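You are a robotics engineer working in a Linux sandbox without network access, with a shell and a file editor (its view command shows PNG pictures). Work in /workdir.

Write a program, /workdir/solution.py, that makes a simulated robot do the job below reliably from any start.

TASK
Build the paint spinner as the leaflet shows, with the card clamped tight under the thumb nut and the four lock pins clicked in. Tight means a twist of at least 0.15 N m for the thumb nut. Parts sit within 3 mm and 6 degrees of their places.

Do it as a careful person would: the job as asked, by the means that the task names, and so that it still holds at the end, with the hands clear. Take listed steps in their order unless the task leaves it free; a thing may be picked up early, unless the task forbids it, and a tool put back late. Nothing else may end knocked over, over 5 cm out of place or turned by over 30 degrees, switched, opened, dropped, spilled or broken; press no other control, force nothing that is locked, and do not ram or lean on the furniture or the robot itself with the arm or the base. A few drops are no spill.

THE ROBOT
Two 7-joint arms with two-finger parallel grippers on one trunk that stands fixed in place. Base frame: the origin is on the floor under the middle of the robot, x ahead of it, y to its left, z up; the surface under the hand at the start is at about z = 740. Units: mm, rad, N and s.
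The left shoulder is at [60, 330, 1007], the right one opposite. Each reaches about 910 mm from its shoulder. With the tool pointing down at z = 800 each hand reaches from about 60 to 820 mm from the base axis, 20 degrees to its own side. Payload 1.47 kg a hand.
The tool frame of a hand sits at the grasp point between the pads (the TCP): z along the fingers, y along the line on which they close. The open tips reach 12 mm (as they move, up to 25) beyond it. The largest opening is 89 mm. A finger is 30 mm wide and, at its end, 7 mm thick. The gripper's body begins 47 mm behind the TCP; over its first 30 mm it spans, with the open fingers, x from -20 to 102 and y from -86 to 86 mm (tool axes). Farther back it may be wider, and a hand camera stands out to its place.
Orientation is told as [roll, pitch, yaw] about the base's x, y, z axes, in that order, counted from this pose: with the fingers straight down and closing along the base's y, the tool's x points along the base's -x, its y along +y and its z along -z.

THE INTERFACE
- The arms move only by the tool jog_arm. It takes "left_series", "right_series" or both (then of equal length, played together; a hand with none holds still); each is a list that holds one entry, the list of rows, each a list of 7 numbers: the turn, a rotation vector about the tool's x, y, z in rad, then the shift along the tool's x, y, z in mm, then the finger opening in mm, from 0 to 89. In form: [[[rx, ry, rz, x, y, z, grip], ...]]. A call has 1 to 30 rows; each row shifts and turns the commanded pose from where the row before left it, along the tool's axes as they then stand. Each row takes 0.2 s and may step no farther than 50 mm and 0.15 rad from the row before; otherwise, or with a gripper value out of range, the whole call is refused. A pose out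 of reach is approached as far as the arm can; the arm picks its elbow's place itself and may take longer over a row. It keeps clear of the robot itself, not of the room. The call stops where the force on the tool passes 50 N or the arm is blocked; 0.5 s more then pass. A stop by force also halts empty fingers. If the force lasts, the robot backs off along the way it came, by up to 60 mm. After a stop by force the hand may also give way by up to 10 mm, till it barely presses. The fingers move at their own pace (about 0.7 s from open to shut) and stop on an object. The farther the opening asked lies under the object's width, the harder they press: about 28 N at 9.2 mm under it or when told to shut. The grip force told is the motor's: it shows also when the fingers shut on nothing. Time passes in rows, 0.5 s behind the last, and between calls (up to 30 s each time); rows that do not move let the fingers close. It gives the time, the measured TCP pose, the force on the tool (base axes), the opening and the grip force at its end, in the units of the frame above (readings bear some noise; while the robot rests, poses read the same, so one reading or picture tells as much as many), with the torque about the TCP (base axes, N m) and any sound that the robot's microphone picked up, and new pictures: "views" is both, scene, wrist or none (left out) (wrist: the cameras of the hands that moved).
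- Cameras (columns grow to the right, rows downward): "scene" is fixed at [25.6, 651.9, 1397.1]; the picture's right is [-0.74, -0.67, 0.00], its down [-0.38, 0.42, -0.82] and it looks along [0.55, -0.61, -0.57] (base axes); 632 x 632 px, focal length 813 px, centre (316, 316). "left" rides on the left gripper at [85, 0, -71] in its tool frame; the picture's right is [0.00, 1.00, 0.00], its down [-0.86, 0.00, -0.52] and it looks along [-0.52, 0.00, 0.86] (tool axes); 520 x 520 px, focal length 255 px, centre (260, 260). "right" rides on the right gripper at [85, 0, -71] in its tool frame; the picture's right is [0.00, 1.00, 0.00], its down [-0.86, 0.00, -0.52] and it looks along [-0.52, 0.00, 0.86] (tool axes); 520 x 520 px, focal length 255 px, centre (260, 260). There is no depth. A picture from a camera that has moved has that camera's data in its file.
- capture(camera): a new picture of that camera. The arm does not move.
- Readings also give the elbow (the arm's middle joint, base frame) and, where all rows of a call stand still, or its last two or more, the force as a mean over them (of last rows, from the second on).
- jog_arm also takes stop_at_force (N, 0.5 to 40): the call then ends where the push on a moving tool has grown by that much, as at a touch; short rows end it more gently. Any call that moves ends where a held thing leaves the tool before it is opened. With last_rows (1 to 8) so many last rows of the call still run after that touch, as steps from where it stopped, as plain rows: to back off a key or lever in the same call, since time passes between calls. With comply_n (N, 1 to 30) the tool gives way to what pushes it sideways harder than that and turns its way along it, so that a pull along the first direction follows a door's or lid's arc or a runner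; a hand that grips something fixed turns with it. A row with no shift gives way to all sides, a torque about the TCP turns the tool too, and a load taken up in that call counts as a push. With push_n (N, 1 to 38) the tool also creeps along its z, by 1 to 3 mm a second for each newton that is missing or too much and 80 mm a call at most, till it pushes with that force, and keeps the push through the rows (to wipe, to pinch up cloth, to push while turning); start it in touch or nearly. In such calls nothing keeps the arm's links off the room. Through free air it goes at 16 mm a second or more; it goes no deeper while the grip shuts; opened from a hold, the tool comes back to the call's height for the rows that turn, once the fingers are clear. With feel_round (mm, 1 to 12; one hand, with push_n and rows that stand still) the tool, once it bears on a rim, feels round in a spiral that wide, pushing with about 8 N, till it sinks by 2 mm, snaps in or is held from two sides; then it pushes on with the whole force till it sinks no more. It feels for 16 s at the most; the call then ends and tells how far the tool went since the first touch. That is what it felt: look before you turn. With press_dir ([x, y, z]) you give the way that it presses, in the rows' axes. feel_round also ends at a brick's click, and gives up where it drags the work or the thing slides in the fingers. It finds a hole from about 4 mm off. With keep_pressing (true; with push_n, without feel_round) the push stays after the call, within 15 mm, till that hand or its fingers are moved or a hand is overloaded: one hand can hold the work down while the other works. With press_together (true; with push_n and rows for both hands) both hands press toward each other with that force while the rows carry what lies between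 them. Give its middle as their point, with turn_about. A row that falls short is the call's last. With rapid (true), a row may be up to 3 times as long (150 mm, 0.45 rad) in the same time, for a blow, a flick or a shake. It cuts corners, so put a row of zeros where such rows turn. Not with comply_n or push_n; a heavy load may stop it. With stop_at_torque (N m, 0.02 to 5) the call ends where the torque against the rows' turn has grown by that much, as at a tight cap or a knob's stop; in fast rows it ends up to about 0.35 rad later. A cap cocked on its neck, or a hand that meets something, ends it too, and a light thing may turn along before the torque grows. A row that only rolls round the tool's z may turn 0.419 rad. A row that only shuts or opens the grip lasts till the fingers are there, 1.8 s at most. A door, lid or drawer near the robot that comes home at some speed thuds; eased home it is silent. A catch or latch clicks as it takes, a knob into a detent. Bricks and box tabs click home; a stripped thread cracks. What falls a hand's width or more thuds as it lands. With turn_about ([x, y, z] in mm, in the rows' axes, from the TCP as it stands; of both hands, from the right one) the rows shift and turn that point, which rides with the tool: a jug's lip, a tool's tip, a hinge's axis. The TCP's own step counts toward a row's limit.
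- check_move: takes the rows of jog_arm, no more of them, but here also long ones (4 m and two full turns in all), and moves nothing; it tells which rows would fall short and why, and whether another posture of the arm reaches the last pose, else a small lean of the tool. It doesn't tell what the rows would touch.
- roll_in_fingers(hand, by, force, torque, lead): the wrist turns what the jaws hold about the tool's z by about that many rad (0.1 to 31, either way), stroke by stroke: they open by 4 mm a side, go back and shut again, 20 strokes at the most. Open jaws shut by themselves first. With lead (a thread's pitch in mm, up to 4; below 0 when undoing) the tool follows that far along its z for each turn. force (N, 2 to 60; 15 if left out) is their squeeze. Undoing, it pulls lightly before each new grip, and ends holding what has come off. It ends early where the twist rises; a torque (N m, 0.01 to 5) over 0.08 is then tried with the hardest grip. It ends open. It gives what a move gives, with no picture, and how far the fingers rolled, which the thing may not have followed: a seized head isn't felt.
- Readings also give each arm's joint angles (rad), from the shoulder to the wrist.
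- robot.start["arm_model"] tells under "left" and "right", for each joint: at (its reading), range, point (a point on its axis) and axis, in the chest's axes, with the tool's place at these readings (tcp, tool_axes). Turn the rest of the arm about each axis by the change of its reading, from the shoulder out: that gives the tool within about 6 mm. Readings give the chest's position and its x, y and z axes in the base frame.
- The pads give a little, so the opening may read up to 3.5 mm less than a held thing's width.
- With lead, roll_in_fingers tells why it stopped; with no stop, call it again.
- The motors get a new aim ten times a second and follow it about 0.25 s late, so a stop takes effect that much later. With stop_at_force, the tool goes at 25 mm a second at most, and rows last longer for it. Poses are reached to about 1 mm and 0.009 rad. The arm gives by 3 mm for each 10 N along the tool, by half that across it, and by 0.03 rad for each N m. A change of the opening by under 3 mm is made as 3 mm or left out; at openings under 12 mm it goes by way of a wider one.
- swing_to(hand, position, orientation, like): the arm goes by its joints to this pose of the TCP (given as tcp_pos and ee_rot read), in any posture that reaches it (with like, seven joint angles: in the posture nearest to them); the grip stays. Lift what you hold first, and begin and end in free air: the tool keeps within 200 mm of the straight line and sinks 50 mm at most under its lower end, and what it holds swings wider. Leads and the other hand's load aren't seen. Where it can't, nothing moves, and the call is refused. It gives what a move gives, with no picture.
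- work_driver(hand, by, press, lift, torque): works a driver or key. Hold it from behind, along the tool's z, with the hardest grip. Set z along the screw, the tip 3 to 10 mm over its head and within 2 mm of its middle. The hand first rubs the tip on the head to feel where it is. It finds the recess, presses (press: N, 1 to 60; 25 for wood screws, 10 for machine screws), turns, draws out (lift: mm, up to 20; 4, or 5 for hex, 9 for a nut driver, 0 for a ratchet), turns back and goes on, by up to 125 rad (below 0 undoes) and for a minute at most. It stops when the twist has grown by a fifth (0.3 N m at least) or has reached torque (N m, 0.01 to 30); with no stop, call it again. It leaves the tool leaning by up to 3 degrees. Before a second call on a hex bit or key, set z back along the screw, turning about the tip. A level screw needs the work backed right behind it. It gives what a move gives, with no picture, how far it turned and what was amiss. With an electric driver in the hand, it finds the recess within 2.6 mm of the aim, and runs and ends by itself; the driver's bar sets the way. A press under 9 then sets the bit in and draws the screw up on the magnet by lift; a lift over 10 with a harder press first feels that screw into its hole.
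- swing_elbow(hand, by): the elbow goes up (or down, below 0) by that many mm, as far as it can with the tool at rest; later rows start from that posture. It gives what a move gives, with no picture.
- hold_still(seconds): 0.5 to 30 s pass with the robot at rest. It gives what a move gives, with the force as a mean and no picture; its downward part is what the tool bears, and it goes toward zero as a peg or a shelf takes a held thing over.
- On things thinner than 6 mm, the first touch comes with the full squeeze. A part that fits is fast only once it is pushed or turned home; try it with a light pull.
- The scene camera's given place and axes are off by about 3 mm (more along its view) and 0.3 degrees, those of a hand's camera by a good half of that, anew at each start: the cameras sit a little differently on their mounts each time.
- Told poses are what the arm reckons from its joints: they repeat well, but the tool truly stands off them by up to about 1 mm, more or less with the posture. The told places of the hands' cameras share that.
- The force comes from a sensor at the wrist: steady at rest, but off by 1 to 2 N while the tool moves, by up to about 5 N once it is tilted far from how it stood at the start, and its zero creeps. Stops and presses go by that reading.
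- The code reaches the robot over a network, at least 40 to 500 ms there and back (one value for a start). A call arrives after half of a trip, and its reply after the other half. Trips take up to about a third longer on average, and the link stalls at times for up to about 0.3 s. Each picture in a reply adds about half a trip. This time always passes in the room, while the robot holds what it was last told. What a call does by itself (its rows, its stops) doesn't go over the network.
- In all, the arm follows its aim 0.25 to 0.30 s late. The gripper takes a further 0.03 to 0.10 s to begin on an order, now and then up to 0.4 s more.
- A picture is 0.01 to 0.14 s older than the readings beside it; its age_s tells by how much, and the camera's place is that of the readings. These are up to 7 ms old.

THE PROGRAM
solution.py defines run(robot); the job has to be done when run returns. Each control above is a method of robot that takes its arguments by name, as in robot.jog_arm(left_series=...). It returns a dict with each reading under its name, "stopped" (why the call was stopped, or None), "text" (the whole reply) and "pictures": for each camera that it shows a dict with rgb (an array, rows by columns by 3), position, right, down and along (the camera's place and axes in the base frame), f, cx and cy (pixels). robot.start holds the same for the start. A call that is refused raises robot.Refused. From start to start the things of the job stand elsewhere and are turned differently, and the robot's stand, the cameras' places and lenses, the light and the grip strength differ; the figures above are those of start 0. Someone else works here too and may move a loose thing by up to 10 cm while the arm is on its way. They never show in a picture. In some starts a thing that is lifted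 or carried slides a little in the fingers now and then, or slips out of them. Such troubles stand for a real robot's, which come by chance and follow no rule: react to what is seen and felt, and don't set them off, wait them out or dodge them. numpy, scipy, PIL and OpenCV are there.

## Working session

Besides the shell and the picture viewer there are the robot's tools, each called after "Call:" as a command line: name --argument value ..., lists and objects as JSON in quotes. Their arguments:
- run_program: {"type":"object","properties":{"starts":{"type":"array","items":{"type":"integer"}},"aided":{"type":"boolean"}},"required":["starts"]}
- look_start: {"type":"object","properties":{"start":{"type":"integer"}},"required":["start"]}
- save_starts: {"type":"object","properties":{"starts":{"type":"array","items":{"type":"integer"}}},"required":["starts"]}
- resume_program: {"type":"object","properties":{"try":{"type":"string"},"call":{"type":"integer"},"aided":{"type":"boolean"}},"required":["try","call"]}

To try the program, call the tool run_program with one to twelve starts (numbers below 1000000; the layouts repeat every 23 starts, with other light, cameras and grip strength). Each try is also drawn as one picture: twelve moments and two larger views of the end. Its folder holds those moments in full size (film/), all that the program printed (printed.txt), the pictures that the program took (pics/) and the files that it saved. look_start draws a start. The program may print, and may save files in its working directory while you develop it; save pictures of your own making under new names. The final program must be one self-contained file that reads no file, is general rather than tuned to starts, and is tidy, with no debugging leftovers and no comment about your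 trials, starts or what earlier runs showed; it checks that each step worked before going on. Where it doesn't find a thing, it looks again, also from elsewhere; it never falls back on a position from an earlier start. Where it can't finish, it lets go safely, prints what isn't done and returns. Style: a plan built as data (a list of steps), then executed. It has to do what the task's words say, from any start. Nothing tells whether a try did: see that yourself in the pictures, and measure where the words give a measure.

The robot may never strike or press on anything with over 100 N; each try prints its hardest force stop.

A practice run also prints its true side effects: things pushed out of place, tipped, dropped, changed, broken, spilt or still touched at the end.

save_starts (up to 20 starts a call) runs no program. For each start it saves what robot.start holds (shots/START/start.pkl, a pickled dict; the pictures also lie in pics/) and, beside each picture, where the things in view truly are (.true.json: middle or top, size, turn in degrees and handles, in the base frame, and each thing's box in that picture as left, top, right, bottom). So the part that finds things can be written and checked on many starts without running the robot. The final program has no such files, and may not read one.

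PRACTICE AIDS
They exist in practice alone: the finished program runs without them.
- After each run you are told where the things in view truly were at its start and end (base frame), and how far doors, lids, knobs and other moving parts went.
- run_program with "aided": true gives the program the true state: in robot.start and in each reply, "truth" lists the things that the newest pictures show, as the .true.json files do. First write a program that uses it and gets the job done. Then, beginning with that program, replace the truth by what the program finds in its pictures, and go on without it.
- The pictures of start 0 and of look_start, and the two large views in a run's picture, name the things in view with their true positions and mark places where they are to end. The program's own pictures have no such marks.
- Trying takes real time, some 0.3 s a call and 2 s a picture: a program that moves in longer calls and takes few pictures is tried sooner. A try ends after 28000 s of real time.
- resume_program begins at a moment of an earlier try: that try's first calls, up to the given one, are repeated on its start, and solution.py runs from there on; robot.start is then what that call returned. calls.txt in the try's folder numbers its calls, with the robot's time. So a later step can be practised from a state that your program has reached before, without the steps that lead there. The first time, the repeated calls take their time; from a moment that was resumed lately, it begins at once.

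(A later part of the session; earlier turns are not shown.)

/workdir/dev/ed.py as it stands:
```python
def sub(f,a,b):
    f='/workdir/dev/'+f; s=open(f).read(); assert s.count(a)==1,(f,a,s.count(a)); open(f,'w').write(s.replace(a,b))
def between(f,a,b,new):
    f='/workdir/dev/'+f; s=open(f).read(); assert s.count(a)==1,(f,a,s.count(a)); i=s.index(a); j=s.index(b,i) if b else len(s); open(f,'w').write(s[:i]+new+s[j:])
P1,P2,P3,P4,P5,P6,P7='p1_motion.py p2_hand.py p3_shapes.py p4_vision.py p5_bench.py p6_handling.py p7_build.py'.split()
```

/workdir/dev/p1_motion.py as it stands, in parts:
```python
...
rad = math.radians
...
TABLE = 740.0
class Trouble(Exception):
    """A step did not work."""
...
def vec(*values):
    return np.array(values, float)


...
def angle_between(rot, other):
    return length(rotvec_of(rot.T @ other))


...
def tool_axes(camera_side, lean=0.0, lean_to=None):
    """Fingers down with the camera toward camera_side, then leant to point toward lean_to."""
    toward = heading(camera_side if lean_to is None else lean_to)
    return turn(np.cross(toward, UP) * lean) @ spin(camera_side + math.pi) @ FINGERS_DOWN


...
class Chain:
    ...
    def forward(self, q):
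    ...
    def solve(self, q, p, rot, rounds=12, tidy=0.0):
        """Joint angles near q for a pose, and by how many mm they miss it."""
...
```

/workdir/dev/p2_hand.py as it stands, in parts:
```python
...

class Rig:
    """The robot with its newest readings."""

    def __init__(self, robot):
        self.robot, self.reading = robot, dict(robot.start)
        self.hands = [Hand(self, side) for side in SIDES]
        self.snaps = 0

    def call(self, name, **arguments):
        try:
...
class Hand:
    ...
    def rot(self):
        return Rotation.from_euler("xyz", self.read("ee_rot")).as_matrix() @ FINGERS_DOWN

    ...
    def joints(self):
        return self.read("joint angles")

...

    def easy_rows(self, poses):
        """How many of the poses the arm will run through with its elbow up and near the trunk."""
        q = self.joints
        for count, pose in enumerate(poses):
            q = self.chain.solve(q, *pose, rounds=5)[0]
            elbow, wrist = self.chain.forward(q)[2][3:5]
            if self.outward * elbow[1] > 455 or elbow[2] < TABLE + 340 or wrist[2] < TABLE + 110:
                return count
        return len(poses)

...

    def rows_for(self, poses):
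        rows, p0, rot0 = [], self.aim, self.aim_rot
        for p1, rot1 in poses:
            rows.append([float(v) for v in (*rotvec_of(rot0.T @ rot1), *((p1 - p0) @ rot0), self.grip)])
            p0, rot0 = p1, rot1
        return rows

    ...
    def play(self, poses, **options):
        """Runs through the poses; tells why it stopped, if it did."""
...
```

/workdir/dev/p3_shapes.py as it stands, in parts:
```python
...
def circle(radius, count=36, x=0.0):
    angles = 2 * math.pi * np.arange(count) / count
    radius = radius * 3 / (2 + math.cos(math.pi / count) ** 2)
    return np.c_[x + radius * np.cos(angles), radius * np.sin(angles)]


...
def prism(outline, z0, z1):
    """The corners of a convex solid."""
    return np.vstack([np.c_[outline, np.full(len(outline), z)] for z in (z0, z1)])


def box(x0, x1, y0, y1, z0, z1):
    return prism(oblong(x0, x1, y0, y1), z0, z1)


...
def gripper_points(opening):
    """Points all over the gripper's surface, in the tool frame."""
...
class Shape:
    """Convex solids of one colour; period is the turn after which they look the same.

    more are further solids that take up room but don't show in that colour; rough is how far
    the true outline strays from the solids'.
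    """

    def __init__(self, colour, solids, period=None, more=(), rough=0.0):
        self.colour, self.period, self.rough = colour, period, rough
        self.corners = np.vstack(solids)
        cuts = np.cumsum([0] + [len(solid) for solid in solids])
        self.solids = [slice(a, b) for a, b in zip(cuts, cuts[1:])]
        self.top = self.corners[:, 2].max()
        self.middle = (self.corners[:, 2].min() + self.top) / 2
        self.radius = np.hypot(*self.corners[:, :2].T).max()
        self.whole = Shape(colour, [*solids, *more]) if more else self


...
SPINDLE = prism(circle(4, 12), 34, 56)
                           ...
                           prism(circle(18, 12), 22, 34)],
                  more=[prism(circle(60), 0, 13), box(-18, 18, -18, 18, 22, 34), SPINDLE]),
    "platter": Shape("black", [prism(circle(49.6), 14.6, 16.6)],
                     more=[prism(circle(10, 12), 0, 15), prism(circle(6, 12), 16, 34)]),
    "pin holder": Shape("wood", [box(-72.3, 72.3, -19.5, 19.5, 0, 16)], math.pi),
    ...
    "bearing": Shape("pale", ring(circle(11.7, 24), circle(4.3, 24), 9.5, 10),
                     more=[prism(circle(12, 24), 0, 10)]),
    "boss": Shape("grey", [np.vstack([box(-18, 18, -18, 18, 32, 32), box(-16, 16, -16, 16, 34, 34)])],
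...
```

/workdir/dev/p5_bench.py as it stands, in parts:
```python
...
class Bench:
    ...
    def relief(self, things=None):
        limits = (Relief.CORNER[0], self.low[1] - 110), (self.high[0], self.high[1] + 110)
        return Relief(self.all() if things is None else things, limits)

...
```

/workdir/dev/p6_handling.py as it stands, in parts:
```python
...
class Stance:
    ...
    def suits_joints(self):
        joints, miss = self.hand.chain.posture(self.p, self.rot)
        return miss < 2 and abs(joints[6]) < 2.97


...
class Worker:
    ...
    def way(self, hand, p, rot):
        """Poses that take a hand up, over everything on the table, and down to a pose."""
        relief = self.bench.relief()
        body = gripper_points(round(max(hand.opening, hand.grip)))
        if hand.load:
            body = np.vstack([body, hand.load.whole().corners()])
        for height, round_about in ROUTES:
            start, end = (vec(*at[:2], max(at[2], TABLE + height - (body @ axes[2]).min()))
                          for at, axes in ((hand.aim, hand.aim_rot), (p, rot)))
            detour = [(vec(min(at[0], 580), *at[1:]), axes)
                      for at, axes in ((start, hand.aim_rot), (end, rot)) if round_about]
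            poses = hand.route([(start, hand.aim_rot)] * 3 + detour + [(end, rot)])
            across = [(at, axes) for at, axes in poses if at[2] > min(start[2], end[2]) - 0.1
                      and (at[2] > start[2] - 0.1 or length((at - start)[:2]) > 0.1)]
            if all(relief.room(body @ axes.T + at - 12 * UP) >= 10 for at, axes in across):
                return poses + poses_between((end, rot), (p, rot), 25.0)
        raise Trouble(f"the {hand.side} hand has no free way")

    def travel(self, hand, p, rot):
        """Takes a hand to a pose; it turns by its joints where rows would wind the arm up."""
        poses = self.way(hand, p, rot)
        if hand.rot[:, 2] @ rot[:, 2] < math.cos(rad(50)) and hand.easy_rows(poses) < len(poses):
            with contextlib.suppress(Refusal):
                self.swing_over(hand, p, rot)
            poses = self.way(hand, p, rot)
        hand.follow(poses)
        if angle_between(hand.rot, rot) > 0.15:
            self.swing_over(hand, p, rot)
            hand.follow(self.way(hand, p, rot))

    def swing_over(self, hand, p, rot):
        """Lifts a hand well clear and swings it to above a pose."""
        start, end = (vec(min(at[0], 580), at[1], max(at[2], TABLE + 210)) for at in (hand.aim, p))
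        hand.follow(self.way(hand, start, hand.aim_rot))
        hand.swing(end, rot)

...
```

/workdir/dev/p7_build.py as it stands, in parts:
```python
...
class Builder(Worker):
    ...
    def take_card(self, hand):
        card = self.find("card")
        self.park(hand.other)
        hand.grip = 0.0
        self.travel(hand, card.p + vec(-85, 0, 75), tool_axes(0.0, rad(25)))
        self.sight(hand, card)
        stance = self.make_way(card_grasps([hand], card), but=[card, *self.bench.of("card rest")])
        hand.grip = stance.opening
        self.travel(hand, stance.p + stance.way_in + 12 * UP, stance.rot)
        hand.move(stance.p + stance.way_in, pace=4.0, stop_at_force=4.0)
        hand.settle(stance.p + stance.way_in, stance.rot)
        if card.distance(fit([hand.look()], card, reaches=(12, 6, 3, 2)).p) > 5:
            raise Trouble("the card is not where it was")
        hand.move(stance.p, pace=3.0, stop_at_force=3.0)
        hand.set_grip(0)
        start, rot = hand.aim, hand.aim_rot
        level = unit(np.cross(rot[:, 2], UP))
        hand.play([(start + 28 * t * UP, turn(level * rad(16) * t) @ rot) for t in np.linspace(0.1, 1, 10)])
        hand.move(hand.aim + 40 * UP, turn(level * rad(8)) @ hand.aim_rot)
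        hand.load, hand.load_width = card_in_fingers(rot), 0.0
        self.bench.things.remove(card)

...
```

```bash
cd /workdir; cat dev/harness.py dev/mk.py dev/ed.py dev/off.py dev/tt.sh dev/t_elbow.py dev/t_el2.py dev/ov.py; ls runs | tail -30
```

```text
# ================= DEV HARNESS =================
import pickle, base64, zlib, traceback, time as _time
np.set_printoptions(precision=2, suppress=True, linewidth=200)
_T=open('trace.txt','w'); _LOG=[]; _N=[0]; _TRUTH={}; _B=[None]; _STATES={}
_NAMES={'spinner base':'base','drip tub':'tub','thrust bearing':'bearing','spinner platter':'platter','spin card':'card','thumb nut':'nut','splash collar':'collar','lock pin':'pin'}
def tr(*a): print(*a,file=_T); _T.flush()
def _pk(t): return None if t is None else (t.kind,t.p.copy(),t.rot.copy(),t.quality)
def _un(d):
    if d is None: return None
    t=Thing(d[0],d[1],d[2]); t.quality=d[3]; return t
_call=Rig.call
def _call2(s,name,**k):
    r=_call(s,name,**k); _N[0]+=1
    new={}
    for t in r.get('truth') or []: new.setdefault(_NAMES.get(t['name'],t['name']),[]).append(t)
    _TRUTH.update(new)
    extra=[l for l in r['text'].split('\n') if l and not l.startswith(('left_','right_','time_s','chest','left joints','right joints','pictures'))]
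    if name not in('capture','hold_still'):
        for h in s.hands:
            if h.side+'_series' in k or k.get('hand')==h.side:
                fr=[f.name for f in traceback.extract_stack()[:-1] if f.name not in('jog','_call2','play','<module>','run','carry_out','_carry','_run_code','move')][-3:]
                tr('   %d %.0fs %s %s p%s w%.1f F%s T%s q%s'%(_N[0],s.reading['time_s'],h.side[0],'>'.join(fr),h.p,h.opening,h.read('force'),h.read('wrist_torque'),np.round(h.joints,1)),' | '.join(extra).replace('the force on the tool changed by as much as was asked','F').replace("the commanded pose now lies on the row's line, as far along as the tool got",'')[:120])
    return r
Rig.call=_call2
_look=Hand.look
def _look2(h):
    v=_look(h); v.tag=len(_LOG)
    _LOG.append(dict(call=_N[0],side=h.side,eye=v.eye,axes=v.axes,f=v.f,centre=v.centre,hand=(h.p,h.rot,h.opening),fits=[],truth=h.rig.reading.get('truth'),by=[f.name for f in traceback.extract_stack()[:-1]][-2:]))
    tr('  look #%d call %d %s q%s'%(v.tag,_N[0],h.side,h.joints))
    return v
Hand.look=_look2
def _err(t):
    c=_TRUTH.get(t.kind)
    if not c: return ''
    c=min(c,key=lambda c:length(t.p[:2]-c['centre'][:2]))
    m=t.p-0.65*t.rot[:,0] if t.kind=='pin' else t.p+t.rot[:,2]*t.shape.whole.top/2
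    return ' err %s tilt%s'%(np.round(m-c['centre'],1),c['tilt'])+(' dyaw %.1f'%math.degrees(wrap(t.yaw-rad(c['yaw']),t.shape.period)) if t.shape.period else '')
_fit=fit
def fit(views,guess,*a,**k):
    t=_fit(views,guess,*a,**k); by=[f.name for f in traceback.extract_stack()[:-1] if f.name!='<listcomp>'][-2:]
    if by[-1] not in('search','find_leaflet') and t.kind in SHAPES:
        for v in views:
            if hasattr(v,'tag'): _LOG[v.tag]['fits'].append((_pk(t),_pk(guess),zlib.compress(np.packbits(v.hidden).tobytes()),by[-1]))
        if by[0]!='measure_around': tr('     fit %s %s p%s moved %s turned %.1f tilt %.1f q%.2f%s'%(by[-1],t.kind,t.p,t.p-guess.p,math.degrees(angle_between(t.rot,guess.rot)),math.degrees(t.tilt),t.quality,_err(t)))
    return t
def _state(b):
    return dict(call=_N[0],things=[_pk(t) for t in b.bench.things],built=[_pk(t) for t in b.bench.built],low=b.bench.low,high=b.bench.high,site=b.site,
        hands=[dict(mount=h.mount,grip=h.grip,load=_pk(h.load),load_width=h.load_width,aim=h.aim,aim_rot=h.aim_rot) for h in b.hands],start=b._start)
_carry_out=carry_out
def carry_out(b,step):
    i=PLAN.index(step)
    if i<FIRST: return True
    if i>LAST: return True
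    _STATES[i]=_state(b); t0=_time.time()
    tr('== STEP %d %s (call %d)'%(i,step.name,_N[0]))
    ok=_carry_out(b,step)
    tr('== end %d ok=%s call %d t=%.0f real %.0f'%(i,ok,_N[0],b.rig.reading['time_s'],_time.time()-t0))
    _STATES[i+1]=_state(b)
    if i==0:
        for t in b.bench.things: tr('   thing',t.kind,t.p,'yaw %.0f q%.2f'%(math.degrees(t.yaw),t.quality),_err(t))
    if i==1: tr('   site',b.site)
    return ok
_print=print
def print(*a,**k):
    if 'file' not in k: _print('[%d]'%_N[0],' '.join(map(str,a)).replace('click a pin into the ','').replace('put the ','')[:100]); _print('!!',*a,file=_T)
    else: _print(*a,**k)
_Builder_init=Builder.__init__
def _init(b,robot):
    S=pickle.loads(zlib.decompress(base64.b64decode(STATE))) if STATE else None
    if S:
        class R:
            def __getattr__(s,n): return getattr(robot,n)
        r=R(); r.start={**S['start'],**robot.start,'pictures':S['start']['pictures']}; _Builder_init(b,r); b._start=S['start']; _N[0]=S['call']
        b.bench.things=[_un(t) for t in S['things']]; b.bench.built=[_un(t) for t in S['built']]; b.bench.low,b.bench.high,b.site=S['low'],S['high'],S['site']
        for h,d in zip(b.hands,S['hands']): h.__dict__.update(d); h.load=_un(d['load'])
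        if b.site is not None: b.keep_free=[Thing("site",b.site,shape=Shape("dark",[prism(circle(135),0,90)]))]
    else:
        _Builder_init(b,robot); s=robot.start
        b._start={**{k:s[k] for k in('arm_model','chest position','chest axes')},'pictures':{h:{'position':list(s['pictures'][h]['position'])} for h in SIDES}}
    _B[0]=b
Builder.__init__=_init
_run=run
def run(robot):
    try:
        _run(robot)
        if 'experiment' in globals(): experiment(_B[0])
    except Exception: _print(traceback.format_exc()[-900:]); tr(traceback.format_exc())
    finally:
        pickle.dump(dict(log=_LOG,states=_STATES),open('log.pkl','wb'))
        _print('calls',_N[0],'time',_B[0].rig.reading['time_s'])

_rest=Hand.rest
def _rest2(h,seconds=0.5):
    r=_rest(h,seconds)
    if traceback.extract_stack()[-2].name=='pull_tight':
        tr('      twist',h.read('wrist_torque'),'holder',h.other.read('force'),h.other.p)
    return r
Hand.rest=_rest2
#!/usr/bin/env python3
"""mk.py [--final] [--last N] [--resume RUN STEP] [--exp file]"""
import sys,pickle,base64,zlib,glob,ast
a=sys.argv[1:]; D='/workdir/dev/'
src=''.join(open(f).read() for f in sorted(glob.glob(D+'p[0-9]_*.py')))
if '--final' not in a:
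    first,last,state=0,99,''
    if '--last' in a: last=int(a[a.index('--last')+1])
    if '--resume' in a:
        i=a.index('--resume'); first=int(a[i+2]); S=pickle.load(open(f'/workdir/runs/{a[i+1]}/log.pkl','rb'))['states'][first]
        state=base64.b64encode(zlib.compress(pickle.dumps(S))).decode(); print('resume',a[i+1],'call',S['call'])
    src+=f'\nFIRST,LAST,STATE={first},{last},{state!r}\n'+open(D+'harness.py').read()
    if '--exp' in a: src+=open(D+a[a.index('--exp')+1]).read()
ast.parse(src); open('/workdir/solution.py','w').write(src); print(len(src.split('\n')),'lines')
def sub(f,a,b):
    f='/workdir/dev/'+f; s=open(f).read(); assert s.count(a)==1,(f,a,s.count(a)); open(f,'w').write(s.replace(a,b))
def between(f,a,b,new):
    f='/workdir/dev/'+f; s=open(f).read(); assert s.count(a)==1,(f,a,s.count(a)); i=s.index(a); j=s.index(b,i) if b else len(s); open(f,'w').write(s[:i]+new+s[j:])
P1,P2,P3,P4,P5,P6,P7='p1_motion.py p2_hand.py p3_shapes.py p4_vision.py p5_bench.py p6_handling.py p7_build.py'.split()
"""offline builder from a saved state"""
import sys,pickle; sys.path.insert(0,'/workdir/dev')
from ds import *
ns=src('p1_motion','p2_hand','p3_shapes','p4_vision','p5_bench','p6_handling','p7_build'); globals().update(ns)
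def _un(d):
    if d is None: return None
    t=Thing(d[0],d[1],d[2]); t.quality=d[3]; return t
def offline(run,step):
    S=pickle.load(open(f'/workdir/runs/{run}/log.pkl','rb'))['states'][step]
    class R: pass
    r=R(); r.start=dict(S['start'])
    for side,h in zip(SIDES,S['hands']):
        r.start[side+'_tcp_pos']=h['aim']; r.start[side+'_ee_rot']=Rotation.from_matrix(h['aim_rot']@FINGERS_DOWN).as_euler('xyz'); r.start[side+'_grip_width']=h['grip']
    b=Builder(r)
    b.bench.things=[_un(t) for t in S['things']]; b.bench.built=[_un(t) for t in S['built']]; b.bench.low,b.bench.high,b.site=S['low'],S['high'],S['site']
    for h,d in zip(b.hands,S['hands']):
        h.__dict__.update(d); h.load=_un(d['load']); b.rig.reading[h.side+'_joint angles']=h.chain.posture(h.aim,h.aim_rot)[0]
    return b
#!/bin/bash
# tt.sh RUN from-pattern to-pattern [width]
awk "/$2/,/$3/" /workdir/runs/$1/trace.txt | sed 's/T\[[^]]*\]//;s/_run_module_as_main>//;s/  */ /g' | cut -c1-${4:-150}
import sys,re; sys.path.insert(0,'/workdir/dev')
from off import *
for name,d in logs(sys.argv[1]):
    st=max(d['states']); b=offline(name,st); worst={}
    for l in open(f'/workdir/runs/{name}/trace.txt'):
        m=re.match(r'\s+(\d+) \d+s ([lr]) (\S+) .*q\[([^\]]*)\]',l)
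        if not m: continue
        h=b.hands['lr'.index(m[2])]; q=np.array(m[4].split(),float); pts=h.chain.forward(q)[2]
        out=max(h.outward*pts[i][1] for i in (2,3,4))
        if out>worst.get(m[2],(0,))[0]: worst[m[2]]=(round(out),m[1],m[3].replace('_run_module_as_main>','')[:22])
        if min(pts[3][2],pts[4][2])<worst.get('z',(9e9,))[0]: worst['z']=(round(min(pts[3][2],pts[4][2])),m[1])
    print(name,b.bench.low[1],b.bench.high[1],*worst.items())
import sys,re; sys.path.insert(0,'/workdir/dev')
from off import *
name,side,a,z=sys.argv[1],sys.argv[2],int(sys.argv[3]),int(sys.argv[4])
b=offline(name,2); h=b.hands['lr'.index(side)]; prev=None
for l in open(f'/workdir/runs/{name}/trace.txt'):
    m=re.match(r'\s+(\d+) \d+s ([lr]) (\S+) p\[([^\]]*)\].*q\[([^\]]*)\]',l)
    if not m or m[2]!=side or not a<=int(m[1])<=z: continue
    q=np.array(m[5].split(),float); p,R,pts,_=h.chain.forward(q); pr=''
    if prev is not None:
        if np.abs(q-prev).max()<0.05: continue
        k=prev
        for P in poses_between(h.chain.forward(prev)[:2],(p,R),20): k=h.chain.solve(k,*P,rounds=5)[0]
        pr='pred %d'%h.chain.forward(k)[2][3][1]
    print(m[1],m[3].replace('_run_module_as_main>','')[-24:],np.round(p),'z',np.round(R[:,2],1),q,'elbow',np.round(pts[3]),pr); prev=q
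#!/usr/bin/env python3
"""ov.py RUN cols size look[:fit|:full] ...  -> tmp/a.png"""
import sys,zlib,glob; sys.path.insert(0,'/workdir/dev')
from ds import *
from mont import mont
from PIL import Image
ns=src('p1_motion','p3_shapes','p4_vision'); globals().update(ns)
def load(run): return pickle.load(open(f'/workdir/runs/{run}/log.pkl','rb'))['log']
def picfile(run,e):
    fs=sorted(glob.glob(f'/workdir/runs/{run}/pics/*_{e["side"]}.png'),key=lambda f:int(f.split('/')[-1].split('_')[0]))
    L=[l for l in load(run) if l['side']==e['side']]
    k=[l['call'] for l in L].index(e['call'])
    return fs[len(fs)-len(L)+k]
def getview(run,e,hid=None):
    rgb=np.array(Image.open(picfile(run,e)).convert('RGB'))
    v=View(dict(rgb=rgb,f=e['f'],cx=e['centre'][0]+.5,cy=e['centre'][1]+.5),e['eye'],e['axes'])
    if hid is not None: v.hidden=np.unpackbits(np.frombuffer(zlib.decompress(hid),np.uint8))[:520*520].reshape(520,520)>0
    else: v.hidden[435:]=True; v=v.behind([gripper_at(*e['hand'],True)],3)
    return v
def un(d): t=Thing(d[0],d[1],d[2]); t.quality=d[3]; return t
if __name__=='__main__':
    run=sys.argv[1]; cols,size=int(sys.argv[2]),int(sys.argv[3]); ims=[];lab=[]
    for a in sys.argv[4:]:
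        if '/' in a: run,a=a.split('/')
        L=load(run); k,_,f=a.partition(':'); e=L[int(k)]
        if f=='full' or not e['fits']:
            ims.append(cv2.resize(getview(run,e).rgb.astype(np.uint8),(size,size),interpolation=cv2.INTER_AREA)); lab.append(a); continue
        for t,g,hid,by in ([e['fits'][int(f)]] if f else e['fits']):
            ims.append(overlay(ns,getview(run,e,hid),[un(t)],size,pad=25)); lab.append(f'{k} {by} {t[0]} {t[3]:.2f}')
    mont(ims,'/workdir/tmp/a.png',cols,labels=lab)
023_start3
024_start3
025_start3
026_start3
027_start3
028_start3
029_start3
030_start0
030_start1
030_start2
030_start4
030_start5
030_start6
031_start1
031_start10
031_start11
031_start4
031_start6
031_start7
031_start8
031_start9
032_start8
033_start1
033_start10
033_start12
033_start13
033_start14
033_start15
033_start7
033_start9
```

```bash
cd /workdir; python3 dev/t_elbow.py '033*'; grep -l leant runs/03*/printed.txt runs/03*/trace.txt; grep -n "force on the tool passed\|blocked\|leant" runs/033_start7/trace.txt | head -20; ls runs/033_start7
```

```text
033_start1 -615.0 545.0 ('l', (405, '27', 'park>travel>follow')) ('z', (920, '175')) ('r', (572, '176', 'place_card>take_card'))
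033_start7 -550.0 615.0 ('l', (476, '96', 'seat>take>set_grip')) ('z', (903, '118')) ('r', (553, '119', 'take_card>travel>follo'))
033_start9 -615.0 595.0 ('l', (440, '632', 'park>travel>follow')) ('z', (921, '129')) ('r', (521, '305', 'seat>take>shift'))
033_start10 -610.0 615.0 ('l', (569, '46', 'set_down>let_go>shift')) ('z', (895, '649')) ('r', (483, '184', 'place_card>take_card'))
033_start12 -615.0 550.0 ('l', (411, '27', 'park>travel>follow')) ('z', (1194, '3')) ('r', (418, '33', 'park>travel>follow'))
033_start13 -610.0 605.0 ('l', (411, '117', 'park>travel>follow')) ('z', (903, '147')) ('r', (448, '274', 'tighten_nut>shift'))
033_start14 -610.0 610.0 ('l', (411, '27', 'park>travel>follow')) ('z', (926, '172')) ('r', (497, '338', 'seat>take>settle'))
033_start15 -600.0 610.0 ('l', (411, '692', 'park>travel>follow')) ('z', (899, '170')) ('r', (608, '172', 'place_card>travel>foll'))
runs/031_start7/trace.txt
runs/033_start7/trace.txt
178:   118 176s r take_card>travel>follow p[ 431.  -129.4  800.5] w19.9 F[-1.6 -2.6 -1. ] T[ 0.22 -0.21 -0.2 ] q[-1.2  0.9  1.   2.7 -1.  -0.1  0.8] the right forearm leant on something, up to 110 N | hardest press of base, trunk or arm so far: 108 N | stops so far: 1 
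179:!! put the card on the stud: the right hand was stopped: stopped in row 13 (right hand): the arm was blocked (forearm on something outside); the commanded pose is now the measured one
180:   119 177s r take_card>travel>follow p[ 431.4 -127.5  817.8] w0.0 F[-2.6  0.2 -0.7] T[ 0.03 -0.26 -0.31] q[-1.3  0.9  1.1  2.7 -1.  -0.1  0.9] the right forearm leant on something, up to 22 N | hardest press of base, trunk or arm so far: 108 N | stops so far: 2 |
181:!! put the card on the stud: the right hand was stopped: stopped in row 3 (right hand): the arm was blocked (forearm on something outside); the commanded pose is now the measured one
182:   120 178s r travel>swing_over>follow p[ 431.3 -127.5  817.8] w0.0 F[-2.7  0.2 -0.7] T[ 0.03 -0.27 -0.31] q[-1.3  0.9  1.1  2.7 -1.  -0.1  0.9] the right forearm leant on something, up to 12 N | hardest press of base, trunk or arm so far: 108 N | stops so far: 2
183:   121 180s r travel>swing_over>follow p[ 431.5 -127.8  817. ] w0.0 F[-2.6  0.2 -0.7] T[ 0.04 -0.26 -0.29] q[-1.2  0.8  1.5  2.6  1.3 -0.  -1. ] right hand out of reach, approached as far as the arm can: row 1 | the right forearm leant on something, up to 13 N | ha
calls.txt
film
film.png
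log.pkl
pics
printed.txt
solution.py
trace.txt
```

```bash
cd /workdir; dev/tt.sh 033_start7 'STEP 6' 'end 6' 190 | head -60
```

```text
== STEP 6 put the card on the stud (call 113)
 114 164s l park>travel>follow p[500.1 419.8 959.7] w21.3 F[0.2 0.1 0.7] q[-0.2 -0.1 -0. 2.1 -0. 1.1 -0.2] 
 115 168s r take_card>travel>follow p[370.3 -67.3 832.7] w0.0 F[-1.6 -1.7 0.7] q[ 0.7 -0.1 0. 2.7 -0.9 0.4 1.6] 
 look #23 call 117 right q[ 0.7 -0.08 0.03 2.66 -0.9 0.37 1.55]
 fit measure card p[456.29 -67.99 758. ] moved [ 0.5 -0.39 0. ] turned 0.0 tilt 0.0 q0.91 err [-0.7 0. -0.4] tilt0
 fit measure card p[456.29 -67.99 758. ] moved [-0.15 0.29 0. ] turned 0.0 tilt 0.0 q0.90 err [-0.7 0. -0.4] tilt0
 118 176s r take_card>travel>follow p[ 431. -129.4 800.5] w19.9 F[-1.6 -2.6 -1. ] q[-1.2 0.9 1. 2.7 -1. -0.1 0.8] the right forearm leant on something, up to 110 N | hardest press of base, t
!! put the card on the stud: the right hand was stopped: stopped in row 13 (right hand): the arm was blocked (forearm on something outside); the commanded pose is now the measured one
 119 177s r take_card>travel>follow p[ 431.4 -127.5 817.8] w0.0 F[-2.6 0.2 -0.7] q[-1.3 0.9 1.1 2.7 -1. -0.1 0.9] the right forearm leant on something, up to 22 N | hardest press of base, tr
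!! put the card on the stud: the right hand was stopped: stopped in row 3 (right hand): the arm was blocked (forearm on something outside); the commanded pose is now the measured one
 120 178s r travel>swing_over>follow p[ 431.3 -127.5 817.8] w0.0 F[-2.7 0.2 -0.7] q[-1.3 0.9 1.1 2.7 -1. -0.1 0.9] the right forearm leant on something, up to 12 N | hardest press of base, t
 121 180s r travel>swing_over>follow p[ 431.5 -127.8 817. ] w0.0 F[-2.6 0.2 -0.7] q[-1.2 0.8 1.5 2.6 1.3 -0. -1. ] right hand out of reach, approached as far as the arm can: row 1 | the righ
 122 182s r travel>swing_over>follow p[ 431.4 -127.6 916. ] w0.0 F[-2.6 0.1 -1. ] q[-1.8 0.5 2.1 2.7 1. 0.3 -0.4] hardest press of base, trunk or arm so far: 108 N | stops so far: 2
 123 183s r travel>swing_over>follow p[ 431.6 -127.6 915.8] w0.0 F[-2.7 0.2 -0.7] q[-2.4 0.3 2.6 2.7 1.3 0.6 -0.6] right hand out of reach, approached as far as the arm can: row 1 | hardest 
 124 184s r travel>swing_over>follow p[ 432. -127.7 949.6] w0.0 F[-2.8 0.4 -0.6] q[-2.3 0.4 2.6 2.7 1.1 0.6 -0.4] hardest press of base, trunk or arm so far: 108 N | stops so far: 2
 125 188s r travel>swing_over>swing p[ 499.5 -420.6 960.1] w0.0 F[-0.2 -0.5 -0.1] q[-0.3 -0.1 0.1 2.1 0. 1.1 -0.2] hardest press of base, trunk or arm so far: 108 N | stops so far: 2
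 126 190s r park>travel>follow p[ 500.5 -419.4 960. ] w0.0 F[-0.2 -0.4 -0.1] q[-0.3 -0.1 0.1 2.1 0. 1.1 -0.2] hardest press of base, trunk or arm so far: 108 N | stops so far: 2
 127 193s r take_card>travel>follow p[372.1 -67.2 832.6] w0.0 F[-1.5 -1.8 0.9] q[-0.4 -0.2 1.2 2.7 -0.5 0.2 1.2] hardest press of base, trunk or arm so far: 108 N | stops so far: 2
 look #24 call 129 right q[-0.37 -0.21 1.15 2.7 -0.46 0.25 1.23]
 fit measure card p[456.44 -67.83 758. ] moved [0.15 0.17 0. ] turned 0.0 tilt 0.0 q0.96 err [-0.6 0.2 -0.4] tilt0
 fit measure card p[456.44 -67.83 758. ] moved [0.15 0.16 0. ] turned 0.0 tilt 0.0 q0.96 err [-0.6 0.2 -0.4] tilt0
 130 197s r travel>swing_over>follow p[371.5 -67.9 950.5] w19.9 F[-1.4 -1.6 0.6] q[ 0.2 -0.5 0.7 2.6 -0. 0.6 0.8] hardest press of base, trunk or arm so far: 108 N | stops so far: 2
 131 200s r travel>swing_over>swing p[ 437.1 -140.8 950.1] w19.9 F[-2.7 0.3 -0.8] q[ 0.1 -0.3 0. 2.6 1.3 0.9 -0.6] hardest press of base, trunk or arm so far: 108 N | stops so far: 2
 132 202s r take_card>travel>follow p[ 436.1 -141.9 782.3] w19.9 F[-3.3 0.7 -1.3] q[ 0.1 0.3 0. 2.6 1.7 0.9 -1.2] hardest press of base, trunk or arm so far: 108 N | stops so far: 2
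 133 203s r place_card>take_card p[ 437.1 -142.5 771. ] w19.9 F[-2.6 0.5 -0.7] q[ 0.1 0.3 0. 2.5 1.7 0.9 -1.2] hardest press of base, trunk or arm so far: 108 N | stops so far: 2
 134 204s r place_card>take_card>settle p[ 436.1 -140.9 770.8] w19.9 F[-2.7 0.2 -0.7] q[ 0.1 0.3 0. 2.6 1.7 0.9 -1.2] hardest press of base, trunk or arm so far: 108 N | stops so far: 2
 135 205s r place_card>take_card>settle p[ 436.6 -141.9 770.6] w19.9 F[-2.5 0.3 -0.8] q[ 0.1 0.3 0. 2.5 1.7 0.9 -1.2] hardest press of base, trunk or arm so far: 108 N | stops so far: 2
 136 206s r place_card>take_card>settle p[ 436.8 -140.2 770.7] w19.9 F[-2.7 0.3 -0.8] q[ 0.1 0.3 0. 2.5 1.7 0.9 -1.2] hardest press of base, trunk or arm so far: 108 N | stops so far: 2
 137 207s r place_card>take_card>settle p[ 437.3 -141.2 770.7] w19.9 F[-2.6 0.4 -0.8] q[ 0.1 0.3 0. 2.5 1.7 0.9 -1.2] hardest press of base, trunk or arm so far: 108 N | stops so far: 2
 look #25 call 139 right q[ 0.11 0.3 0. 2.54 1.73 0.9 -1.22]
 fit take_card card p[456.19 -65.41 758. ] moved [-0.25 2.42 0. ] turned 0.0 tilt 0.0 q0.91 err [-0.8 2.6 -0.4] tilt0
 140 210s r place_card>take_card p[ 442.3 -120.7 770. ] w19.9 F[-2.7 0.3 -0.9] q[ 0.1 0.3 0. 2.5 1.8 0.9 -1.2] hardest press of base, trunk or arm so far: 108 N | stops so far: 2
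 141 211s r place_card>take_card>set_grip p[ 442.9 -119.9 772.9] w8.7 F[-3.4 0.3 3.6] q[ 0.1 0.3 0. 2.5 1.8 0.9 -1.2] hardest press of base, trunk or arm so far: 108 N | stops so far: 2
 142 214s r place_card>take_card p[ 441.7 -120.7 797.9] w1.7 F[-2.8 0.6 -1. ] q[ 0. 0.4 0. 2.5 1.8 1.2 -1.3] hardest press of base, trunk or arm so far: 108 N | stops so far: 2
 143 215s r place_card>take_card p[ 442.1 -120.4 838. ] w1.7 F[-2.9 0.2 -1.2] q[-0. 0.3 0. 2.6 1.8 1.3 -1.3] hardest press of base, trunk or arm so far: 108 N | stops so far: 2
 144 217s r place_card>travel>follow p[469.7 -95.6 856.4] w1.7 F[-3.3 -0.3 -0.4] q[ 0.1 0.2 0.1 2.6 2.2 1.2 -1.3] hardest press of base, trunk or arm so far: 108 N | stops so far: 2
 145 222s l place_card>travel>follow p[598.5 129.4 878.7] w0.0 F[0.6 0.2 0.6] q[-0.1 0.6 0.3 1.6 0.3 1.2 -2. ] hardest press of base, trunk or arm so far: 108 N | stops so far: 2
 look #26 call 147 left q[-0.06 0.56 0.34 1.59 0.27 1.16 -1.99]
 fit follow_spinner tub p[555.33 51.16 762. ] moved [0.29 0.41 0. ] turned 0.2 tilt 0.0 q0.74 err [1.3 0.2 0. ] tilt0 dyaw -0.1
 fit place_card platter p[555.62 50.55 784. ] moved [ 0.41 -0.57 0. ] turned 0.0 tilt 0.0 q0.89 err [0.6 0.5 0. ] tilt0
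 148 224s r place_card p[525.2 -0.5 855.2] w1.7 F[-3.2 -0.4 -0.3] q[ 0.2 0.4 0.2 2.4 2.4 1. -1.3] hardest press of base, trunk or arm so far: 108 N | stops so far: 2
 149 225s r place_card>settle p[526.5 -1.3 838.5] w1.7 F[-3.4 -0.3 -0.2] q[ 0.2 0.5 0.2 2.3 2.4 1.1 -1.4] hardest press of base, trunk or arm so far: 108 N | stops so far: 2
 150 226s r place_card>settle p[525.6 -0.9 838.6] w1.7 F[-3.4 -0.2 -0.2] q[ 0.2 0.5 0.2 2.3 2.4 1.1 -1.4] hardest press of base, trunk or arm so far: 108 N | stops so far: 2
 151 227s r place_card>settle p[526.2 -0.1 837.4] w1.7 F[-3.5 -0.3 -0.1] q[ 0.2 0.5 0.2 2.3 2.4 1.1 -1.4] hardest press of base, trunk or arm so far: 108 N | stops so far: 2
 look #27 call 153 left q[-0.07 0.56 0.34 1.59 0.27 1.16 -1.99]
 fit place_card card p[557.5 51.77 828.62] moved [1.8 0.83 2.13] turned 0.4 tilt 9.7 q0.84 err [0.5 0.9 2.2] tilt10
 154 229s r place_card>settle p[524.8 -1.5 836.1] w1.7 F[-3.2 -0.1 0. ] q[ 0.2 0.5 0.2 2.3 2.4 1.1 -1.4] hardest press of base, trunk or arm so far: 108 N | stops so far: 2
 look #28 call 156 left q[-0.07 0.56 0.34 1.59 0.27 1.16 -1.99]
 fit place_card card p[555.6 50.34 827.03] moved [-0.2 -0.23 0.11] turned 0.2 tilt 9.6 q0.80 err [0.6 1.4 2.6] tilt10
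 157 231s r place_card>lower_in>settle p[524.6 -1.3 830.9] w1.7 F[-3.2 -0.2 -0.2] q[ 0.2 0.5 0.2 2.3 2.4 1.1 -1.4] hardest press of base, trunk or arm so far: 108 N | stops so far: 2
 158 235s r place_card>lower_in>shift p[524.9 -1.2 823.4] w1.7 F[-3.4 -0.2 -0.1] q[ 0.2 0.5 0.2 2.3 2.4 1.1 -1.4] hardest press of base, trunk or arm so far: 108 N | stops so far: 2
 159 237s r place_card>lower_in>shift p[524.8 -0.8 819.5] w1.7 F[-3.2 -0.1 0.5] q[ 0.2 0.5 0.2 2.3 2.4 1.1 -1.4] hardest press of base, trunk or arm so far: 108 N | stops so far: 2 | stopped
 160 238s r place_card>let_go>set_grip p[525. -1.1 819.9] w12.3 F[-3.4 -1. 2.1] q[ 0.2 0.5 0.2 2.3 2.4 1.1 -1.4] hardest press of base, trunk or arm so far: 108 N | stops so far: 2
 161 239s r place_card>let_go>shift p[509.5 -26.4 819.7] w12.9 F[-3.2 -0.2 -0.1] q[ 0.2 0.5 0.2 2.4 2.3 1.2 -1.4] hardest press of base, trunk or arm so far: 108 N | stops so far: 2
 162 240s r place_card>shift p[499.6 -44.5 860. ] w12.9 F[-3.3 -0.3 -0.2] q[ 0.1 0.3 0.2 2.5 2.3 1.1 -1.4] hardest press of base, trunk or arm so far: 108 N | stops so far: 2
 look #29 call 164 left q[-0.07 0.56 0.34 1.59 0.27 1.16 -1.99]
 fit confirm card p[556.45 50.67 803.33] moved [0.84 0.12 2.53] turned 0.8 tilt 0.8 q0.75 err [1.5 0.7 1.9] tilt0
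 fit confirm card p[556.01 49.91 800.8 ] moved [-0.45 -0.76 0. ] turned 0.0 tilt 0.0 q0.40 err [ 1. -0.1 -0.6] tilt0
== end 6 ok=True call 164 t=241 real 62
```

```bash
cd /workdir/dev; cat > _e.py <<'EOF'
from ed import *
between(P2,'    def easy_rows(self, poses):','    def rows_for(', '''    def strays(self, q):
        """Whether the arm hangs low or sticks out to the side at these joint angles."""
        elbow, wrist = self.chain.forward(q)[2][3:5]
        return (self.outward * elbow[1] > max(430, self.outward * wrist[1] - 20)
                or elbow[2] < TABLE + 340 or wrist[2] < TABLE + 110)

    def easy_rows(self, poses):
        """How many of the poses the arm will run through with its elbow up and its wrist bent."""
        q = self.joints
        for count, pose in enumerate(poses):
            q = self.chain.solve(q, *pose, rounds=5)[0]
            if self.strays(q) or abs(q[5]) < WRIST_BEND:
                return count
        return len(poses)

    def follow(self, poses):
        """Runs through poses in free air, raising the elbow wherever it strays."""
        while poses:
            count = max(2, self.easy_rows(poses))
            stopped = self.play(poses[:count])
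            if stopped:
                raise Trouble(f"the {self.side} hand was stopped: {stopped}")
            poses = poses[count:]
            if self.strays(self.joints):
                self.rig.call("swing_elbow", hand=self.side, by=300)

''')
sub(P2,'''class Rig:
''','''WRIST_BEND = 0.4


class Rig:
''')
sub(P6,'''        return miss < 2 and abs(joints[6]) < 2.97''','''        return miss < 2 and abs(joints[5]) > WRIST_BEND and abs(joints[6]) < 2.97''')
between(P6,'    def travel(self, hand, p, rot):','    def swing_over(','''    def travel(self, hand, p, rot):
        """Takes a hand to a pose; it turns by its joints where rows would wind the arm up."""
        if hand.rot[:, 2] @ rot[:, 2] < math.cos(rad(50)):
            with contextlib.suppress(Refusal):
                self.swing_over(hand, p, rot)
        hand.follow(self.way(hand, p, rot))
        if angle_between(hand.rot, rot) > 0.15:
            self.swing_over(hand, p, rot)
            hand.follow(self.way(hand, p, rot))

''')
sub(P6,'gripper_points(round(max(hand.opening, hand.grip)))','gripper_points(round(hand.opening if hand.load else hand.grip))')
sub(P7,'card.p + vec(-85, 0, 75), tool_axes(0.0, rad(25)))','card.p + vec(-55, 0, 100), tool_axes(0.0))')
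sub(P5,'self.low[1] - 110), (self.high[0], self.high[1] + 110)','self.low[1] - 25), (self.high[0], self.high[1] + 25)')
sub(P3,'''    more are further solids that take up room but don't show in that colour; rough is how far
    the true outline strays from the solids'.''','''    bulk are the solids that take up room, where these are not just those that show in the colour;
    rough is how far the true outline strays from the solids'.''')
sub(P3,'period=None, more=(), rough=0.0','period=None, bulk=(), rough=0.0')
sub(P3,'Shape(colour, [*solids, *more]) if more else self','Shape(colour, bulk) if bulk else self')
sub(P3,'''                  more=[prism(circle(60), 0, 13), box(-18, 18, -18, 18, 22, 34), SPINDLE]),''','''                  bulk=[np.vstack([prism(circle(60), 0, 13.2), prism(circle(50.3), 14, 22)]),
                        box(-18, 18, -18, 18, 22, 34), SPINDLE]),''')
sub(P3,'''more=[prism(circle(10, 12), 0, 15), prism(circle(6, 12), 16, 34)]),''','''bulk=[prism(circle(10, 12), 0, 15), prism(circle(49.6), 14.6, 16.6),
                           prism(circle(6, 12), 16, 34)]),''')
sub(P3,'more=[prism(circle(12, 24), 0, 10)]','bulk=[prism(circle(12, 24), 0, 10)]')
EOF
python3 _e.py; cd ..; grep -n "left the tool" runs/03*/trace.txt | sed 's/F\[.*//' | cut -c1-140; dev/tt.sh 033_start15 'STEP 13' 'end 13' 170 | head -50
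```

```text
runs/031_start1/trace.txt:578:   442 646s r put_aside>set_down>travel p[ 595.5 -266.8  877.4] w0.0 
runs/031_start10/trace.txt:81:   60 99s l _run_module_as_main>seat>travel p[599.5 336.6 834.6] w0.0 
runs/031_start4/trace.txt:319:   239 360s r _run_module_as_main>seat>travel p[610.5 -81.8 867. ] w0.0 
runs/033_start10/trace.txt:181:   130 217s l seat>take>shift p[480.7 371.9 806.2] w0.0 
runs/033_start10/trace.txt:200:   145 240s l seat>travel>follow p[483.4 369.1 808. ] w0.0 
runs/033_start10/trace.txt:201:!! put the platter on the bearing: the left hand was stopped: stopped in row 1 (left hand): the held thing le
runs/033_start14/trace.txt:405:   318 493s r seat>travel>follow p[ 596.5 -504.5  898.7] w0.0 
runs/033_start14/trace.txt:406:!! put the splash collar on the tub: the right hand was stopped: stopped in row 5 (right hand): the held thin
runs/033_start14/trace.txt:573:   447 698s l pass_pin>travel>follow p[490.7  24.9 917.1] w0.0 
runs/033_start14/trace.txt:574:!! click a pin into the far right lug: the left hand was stopped: stopped in row 11 (left hand): the held thi
runs/033_start15/trace.txt:81:   60 82s l seat>travel>follow p[664.7 182.5 860.7] w0.0 
runs/033_start15/trace.txt:82:!! put the drip tub on the boss: the left hand was stopped: stopped in row 9 (left hand): the held thing left 
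runs/033_start15/trace.txt:174:   126 174s l seat>travel>follow p[501.4 199.8 845.3] w0.0 
runs/033_start15/trace.txt:175:!! put the platter on the bearing: the left hand was stopped: stopped in row 4 (left hand): the held thing le
runs/033_start15/trace.txt:695:   526 793s r pass_pin>travel>follow p[545.1 -75.5 882.5] w0.0 
runs/033_start15/trace.txt:696:!! click a pin into the near left lug: the right hand was stopped: stopped in row 27 (right hand): the held t
runs/033_start9/trace.txt:658:   498 723s r pass_pin>travel>follow p[487.7  95.5 853.7] w0.0 
runs/033_start9/trace.txt:659:!! click a pin into the near left lug: the right hand was stopped: stopped in row 10 (right hand): the held th
== STEP 13 click a pin into the near right lug (call 617)
 618 936s r park>travel>follow p[ 501.2 -420.1 960.6] w0.0 F[-1.4 0.8 0.1] q[-0.6 -0.1 0.4 2.1 0. 1.1 -0.2] 
 619 941s l overlook>travel>follow p[ 469.5 259.1 1020.5] w0.0 F[ 0.3 -0.4 -0.2] q[ 0.5 -0.4 -0.3 2.3 -0.2 1. 0.3] 
 look #87 call 621 left q[ 0.5 -0.38 -0.27 2.31 -0.18 1.01 0.32]
 622 945s l overlook>travel>follow p[ 659.9 219. 1020.7] w0.0 F[-0.1 -0.2 -0.4] q[ 0.5 0.1 -0.3 1.9 -0.1 0.6 0.3] 
 look #88 call 624 left q[ 0.48 0.13 -0.29 1.92 -0.1 0.62 0.27]
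 625 950s l park>travel>follow p[499.4 419.6 960.7] w0.0 F[ 0.3 -0.4 -0.3] q[ 0.3 -0.1 -0.4 2.1 -0. 1.1 -0.2] 
 626 954s r take>travel>follow p[481.1 -44.7 797.9] w22.9 F[-1.5 0.8 0. ] q[-0. 0.5 0.7 2.1 -0.4 0.7 -0.5] 
 look #89 call 628 right q[-0.04 0.47 0.67 2.06 -0.43 0.75 -0.54]
 fit measure pin p[477.93 -60.3 746.6 ] moved [-0.43 -1.18 0. ] turned 0.9 tilt 0.0 q0.80 err [-1. -5.7 -4.4] tilt180 dyaw 48.8
 fit measure pin p[477.93 -60.3 746.6 ] moved [ 0.29 -0.47 0. ] turned 0.9 tilt 0.0 q0.80 err [-1. -5.7 -4.4] tilt180 dyaw 48.7
 629 956s r set_aside>take>settle p[480.2 -45.1 798.1] w22.9 F[-1.5 0.6 -0.2] q[-0. 0.5 0.7 2.1 -0.4 0.7 -0.5] 
 630 957s r set_aside>take>settle p[480.6 -46. 798.1] w22.9 F[-1.2 1.1 0.1] q[-0.1 0.5 0.7 2.1 -0.4 0.7 -0.6] 
 631 959s r fetch_pin>set_aside>take p[480.7 -46. 767.7] w22.9 F[-1.6 0.9 0.1] q[-0. 0.5 0.6 2.1 -0.5 0.7 -0.5] 
 632 960s r set_aside>take>settle p[480.6 -46. 766.2] w22.9 F[-1.4 0.5 0.4] q[-0. 0.5 0.6 2.1 -0.5 0.7 -0.5] 
 633 961s r set_aside>take>settle p[479.6 -46.3 767.3] w22.9 F[-1.4 0.5 0.1] q[-0. 0.5 0.6 2.1 -0.5 0.7 -0.5] 
 634 962s r set_aside>take>set_grip p[479.6 -46.2 767.3] w13.5 F[-1.4 0.3 0.2] q[-0. 0.5 0.6 2.1 -0.5 0.7 -0.5] 
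 look #90 call 636 right q[-0.01 0.53 0.62 2.07 -0.48 0.68 -0.51]
 fit note_load pin p[477.82 -60.39 746.6 ] moved [-0.01 -0.11 0. ] turned 0.0 tilt 0.0 q0.64 err [-1.1 -5.7 -4.4] tilt180 dyaw 48.8
 637 964s r set_aside>take>shift p[479.6 -46.1 789. ] w13.5 F[-1.2 0.7 -0.2] q[-0. 0.5 0.7 2.1 -0.4 0.7 -0.5] 
 638 969s r set_down>travel>follow p[ 483.4 -200.7 797.1] w13.5 F[-1.2 0.7 0.3] q[-0.1 0.2 0.4 2.3 -0.2 0.6 0.4] 
 look #91 call 640 right q[-0.14 0.22 0.43 2.34 -0.15 0.61 0.41]
 fit <genexpr> pin p[ 469.15 -200.57 777.4 ] moved [-0. -0.01 0.77] turned 0.0 tilt 0.2 q0.55 err [-5.2 -0.6 -3.6] tilt180 dyaw 48.0
 fit <genexpr> pin p[ 469.15 -200.56 776.91] moved [-0. -0.01 3.28] turned 0.0 tilt 0.2 q0.50 err [-5.2 -0.6 -4.1] tilt180 dyaw 48.0
 fit <genexpr> pin p[ 469.16 -200.54 770.63] moved [0. 0. 0.] turned 0.0 tilt 0.2 q0.00 err [ -5.2 -0.5 -10.4] tilt180 dyaw 48.0
 fit <genexpr> pin p[ 469.16 -200.52 767.63] moved [0. 0. 0.] turned 0.0 tilt 0.2 q0.00 err [ -5.2 -0.5 -13.4] tilt180 dyaw 48.0
 641 971s r put_aside>set_down>settle p[ 481.8 -199. 775. ] w13.5 F[-1. 0.6 0.4] q[-0.1 0.3 0.4 2.3 -0.2 0.6 0.4] 
 642 972s r put_aside>set_down>settle p[ 482.1 -200.1 775.3] w13.5 F[-1.1 0.5 0.4] q[-0.1 0.3 0.4 2.3 -0.2 0.6 0.5] 
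 643 973s r put_aside>set_down>settle p[ 482.4 -200.2 775.6] w13.5 F[-1.3 0.5 0.7] q[-0.1 0.3 0.4 2.4 -0.2 0.5 0.4] 
 644 974s r put_aside>set_down>settle p[ 482.1 -200.2 775.2] w13.5 F[-1.1 0.4 0.2] q[-0.1 0.3 0.4 2.3 -0.2 0.6 0.4] 
 645 976s r put_aside>set_down>shift p[ 482.5 -199.5 767.4] w13.5 F[-1.3 0.7 0.5] q[-0.2 0.3 0.4 2.3 -0.2 0.5 0.5] stopped in row 8 (right hand): F; 
 646 977s r set_down>let_go>set_grip p[ 482.4 -199.5 767.3] w23.7 F[-1.4 0.7 0.1] q[-0.2 0.3 0.4 2.3 -0.2 0.5 0.5] 
 647 978s r set_down>let_go>shift p[ 482.4 -200.6 807.5] w23.7 F[-1.6 0.9 0.2] q[-0.2 0.2 0.5 2.3 -0.1 0.6 0.4] 
 648 982s r park>travel>follow p[ 499.8 -420.8 959.5] w23.7 F[-1.6 0.7 0.3] q[-0.5 -0.1 0.2 2.1 0. 1.1 -0.2] 
 649 987s l take>travel>follow p[ 450.3 -200.4 797. ] w17.9 F[ 0.2 -0.1 -0.3] q[ 0.9 0.8 0. 1.3 -0. 1. 0.9] 
 look #92 call 651 left q[ 0.92 0.84 0.03 1.31 -0.03 1. 0.95]
 fit measure pin p[ 468.07 -198.88 746.6 ] moved [-0.11 0.61 0. ] turned 1.6 tilt 0.0 q0.54 err [-5.3 0.1 -4.4] tilt180 dyaw 46.4
 fit measure pin p[ 468.01 -198.85 746.6 ] moved [-0.76 0.11 0. ] turned 2.0 tilt 0.0 q0.56 err [-5.3 0.1 -4.4] tilt180 dyaw 46.0
 652 989s l fetch_pin>take>settle p[ 452.6 -198. 797.9] w17.9 F[ 0.2 -0.2 -0.1] q[ 0.9 0.8 0. 1.3 -0. 1. 0.9] 
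 653 990s l fetch_pin>take>settle p[ 451.3 -198.5 798. ] w17.9 F[ 0.2 0. -0.2] q[ 0.9 0.8 0. 1.3 -0. 1. 0.9] 
 654 992s l lock>fetch_pin>take p[ 450.9 -198.8 765.4] w17.9 F[ 0.1 -0.2 -0.1] q[ 0.9 0.9 0. 1.3 -0. 0.9 0.9] 
 655 993s l fetch_pin>take>settle p[ 450.8 -198.9 766.8] w17.9 F[ 0.2 -0.2 0. ] q[ 0.9 0.9 0. 1.3 -0. 0.9 0.9] 
 656 994s l fetch_pin>take>settle p[ 451.8 -198.6 766.6] w17.9 F[ 0.2 -0.1 -0.1] q[ 0.9 0.9 0. 1.3 -0. 0.9 0.9] 
 657 995s l fetch_pin>take>set_grip p[ 451.7 -198.7 766.6] w0.0 F[ 0.2 -0.2 -0.2] q[ 0.9 0.9 0. 1.3 -0. 0.9 0.9] 
 658 996s l fetch_pin>take>set_grip p[ 451.8 -198.7 766.6] w17.9 F[ 0.1 -0.2 -0.2] q[ 0.9 0.9 0. 1.3 -0. 0.9 0.9] 
 659 998s l lock>fetch_pin>take p[ 450.9 -199.1 796.8] w17.9 F[ 0.2 -0.1 -0.5] q[ 0.9 0.8 0. 1.3 -0. 1. 0.9] 
!! click a pin into the near right lug: the fingers missed the pin
 660 999s l take>travel>follow p[ 451.7 -197.9 797.9] w17.9 F[ 0.2 -0.2 0. ] q[ 0.9 0.8 0. 1.3 -0. 1. 0.9] 
 look #93 call 662 left q[ 0.91 0.83 0.04 1.31 -0.03 1. 0.92]
 fit measure pin p[ 468.49 -198.66 746.6 ] moved [0.48 0.19 0. ] turned 1.8 tilt 0.0 q0.58 err [-4.9 0.3 -4.4] tilt180 dyaw 47.8
```

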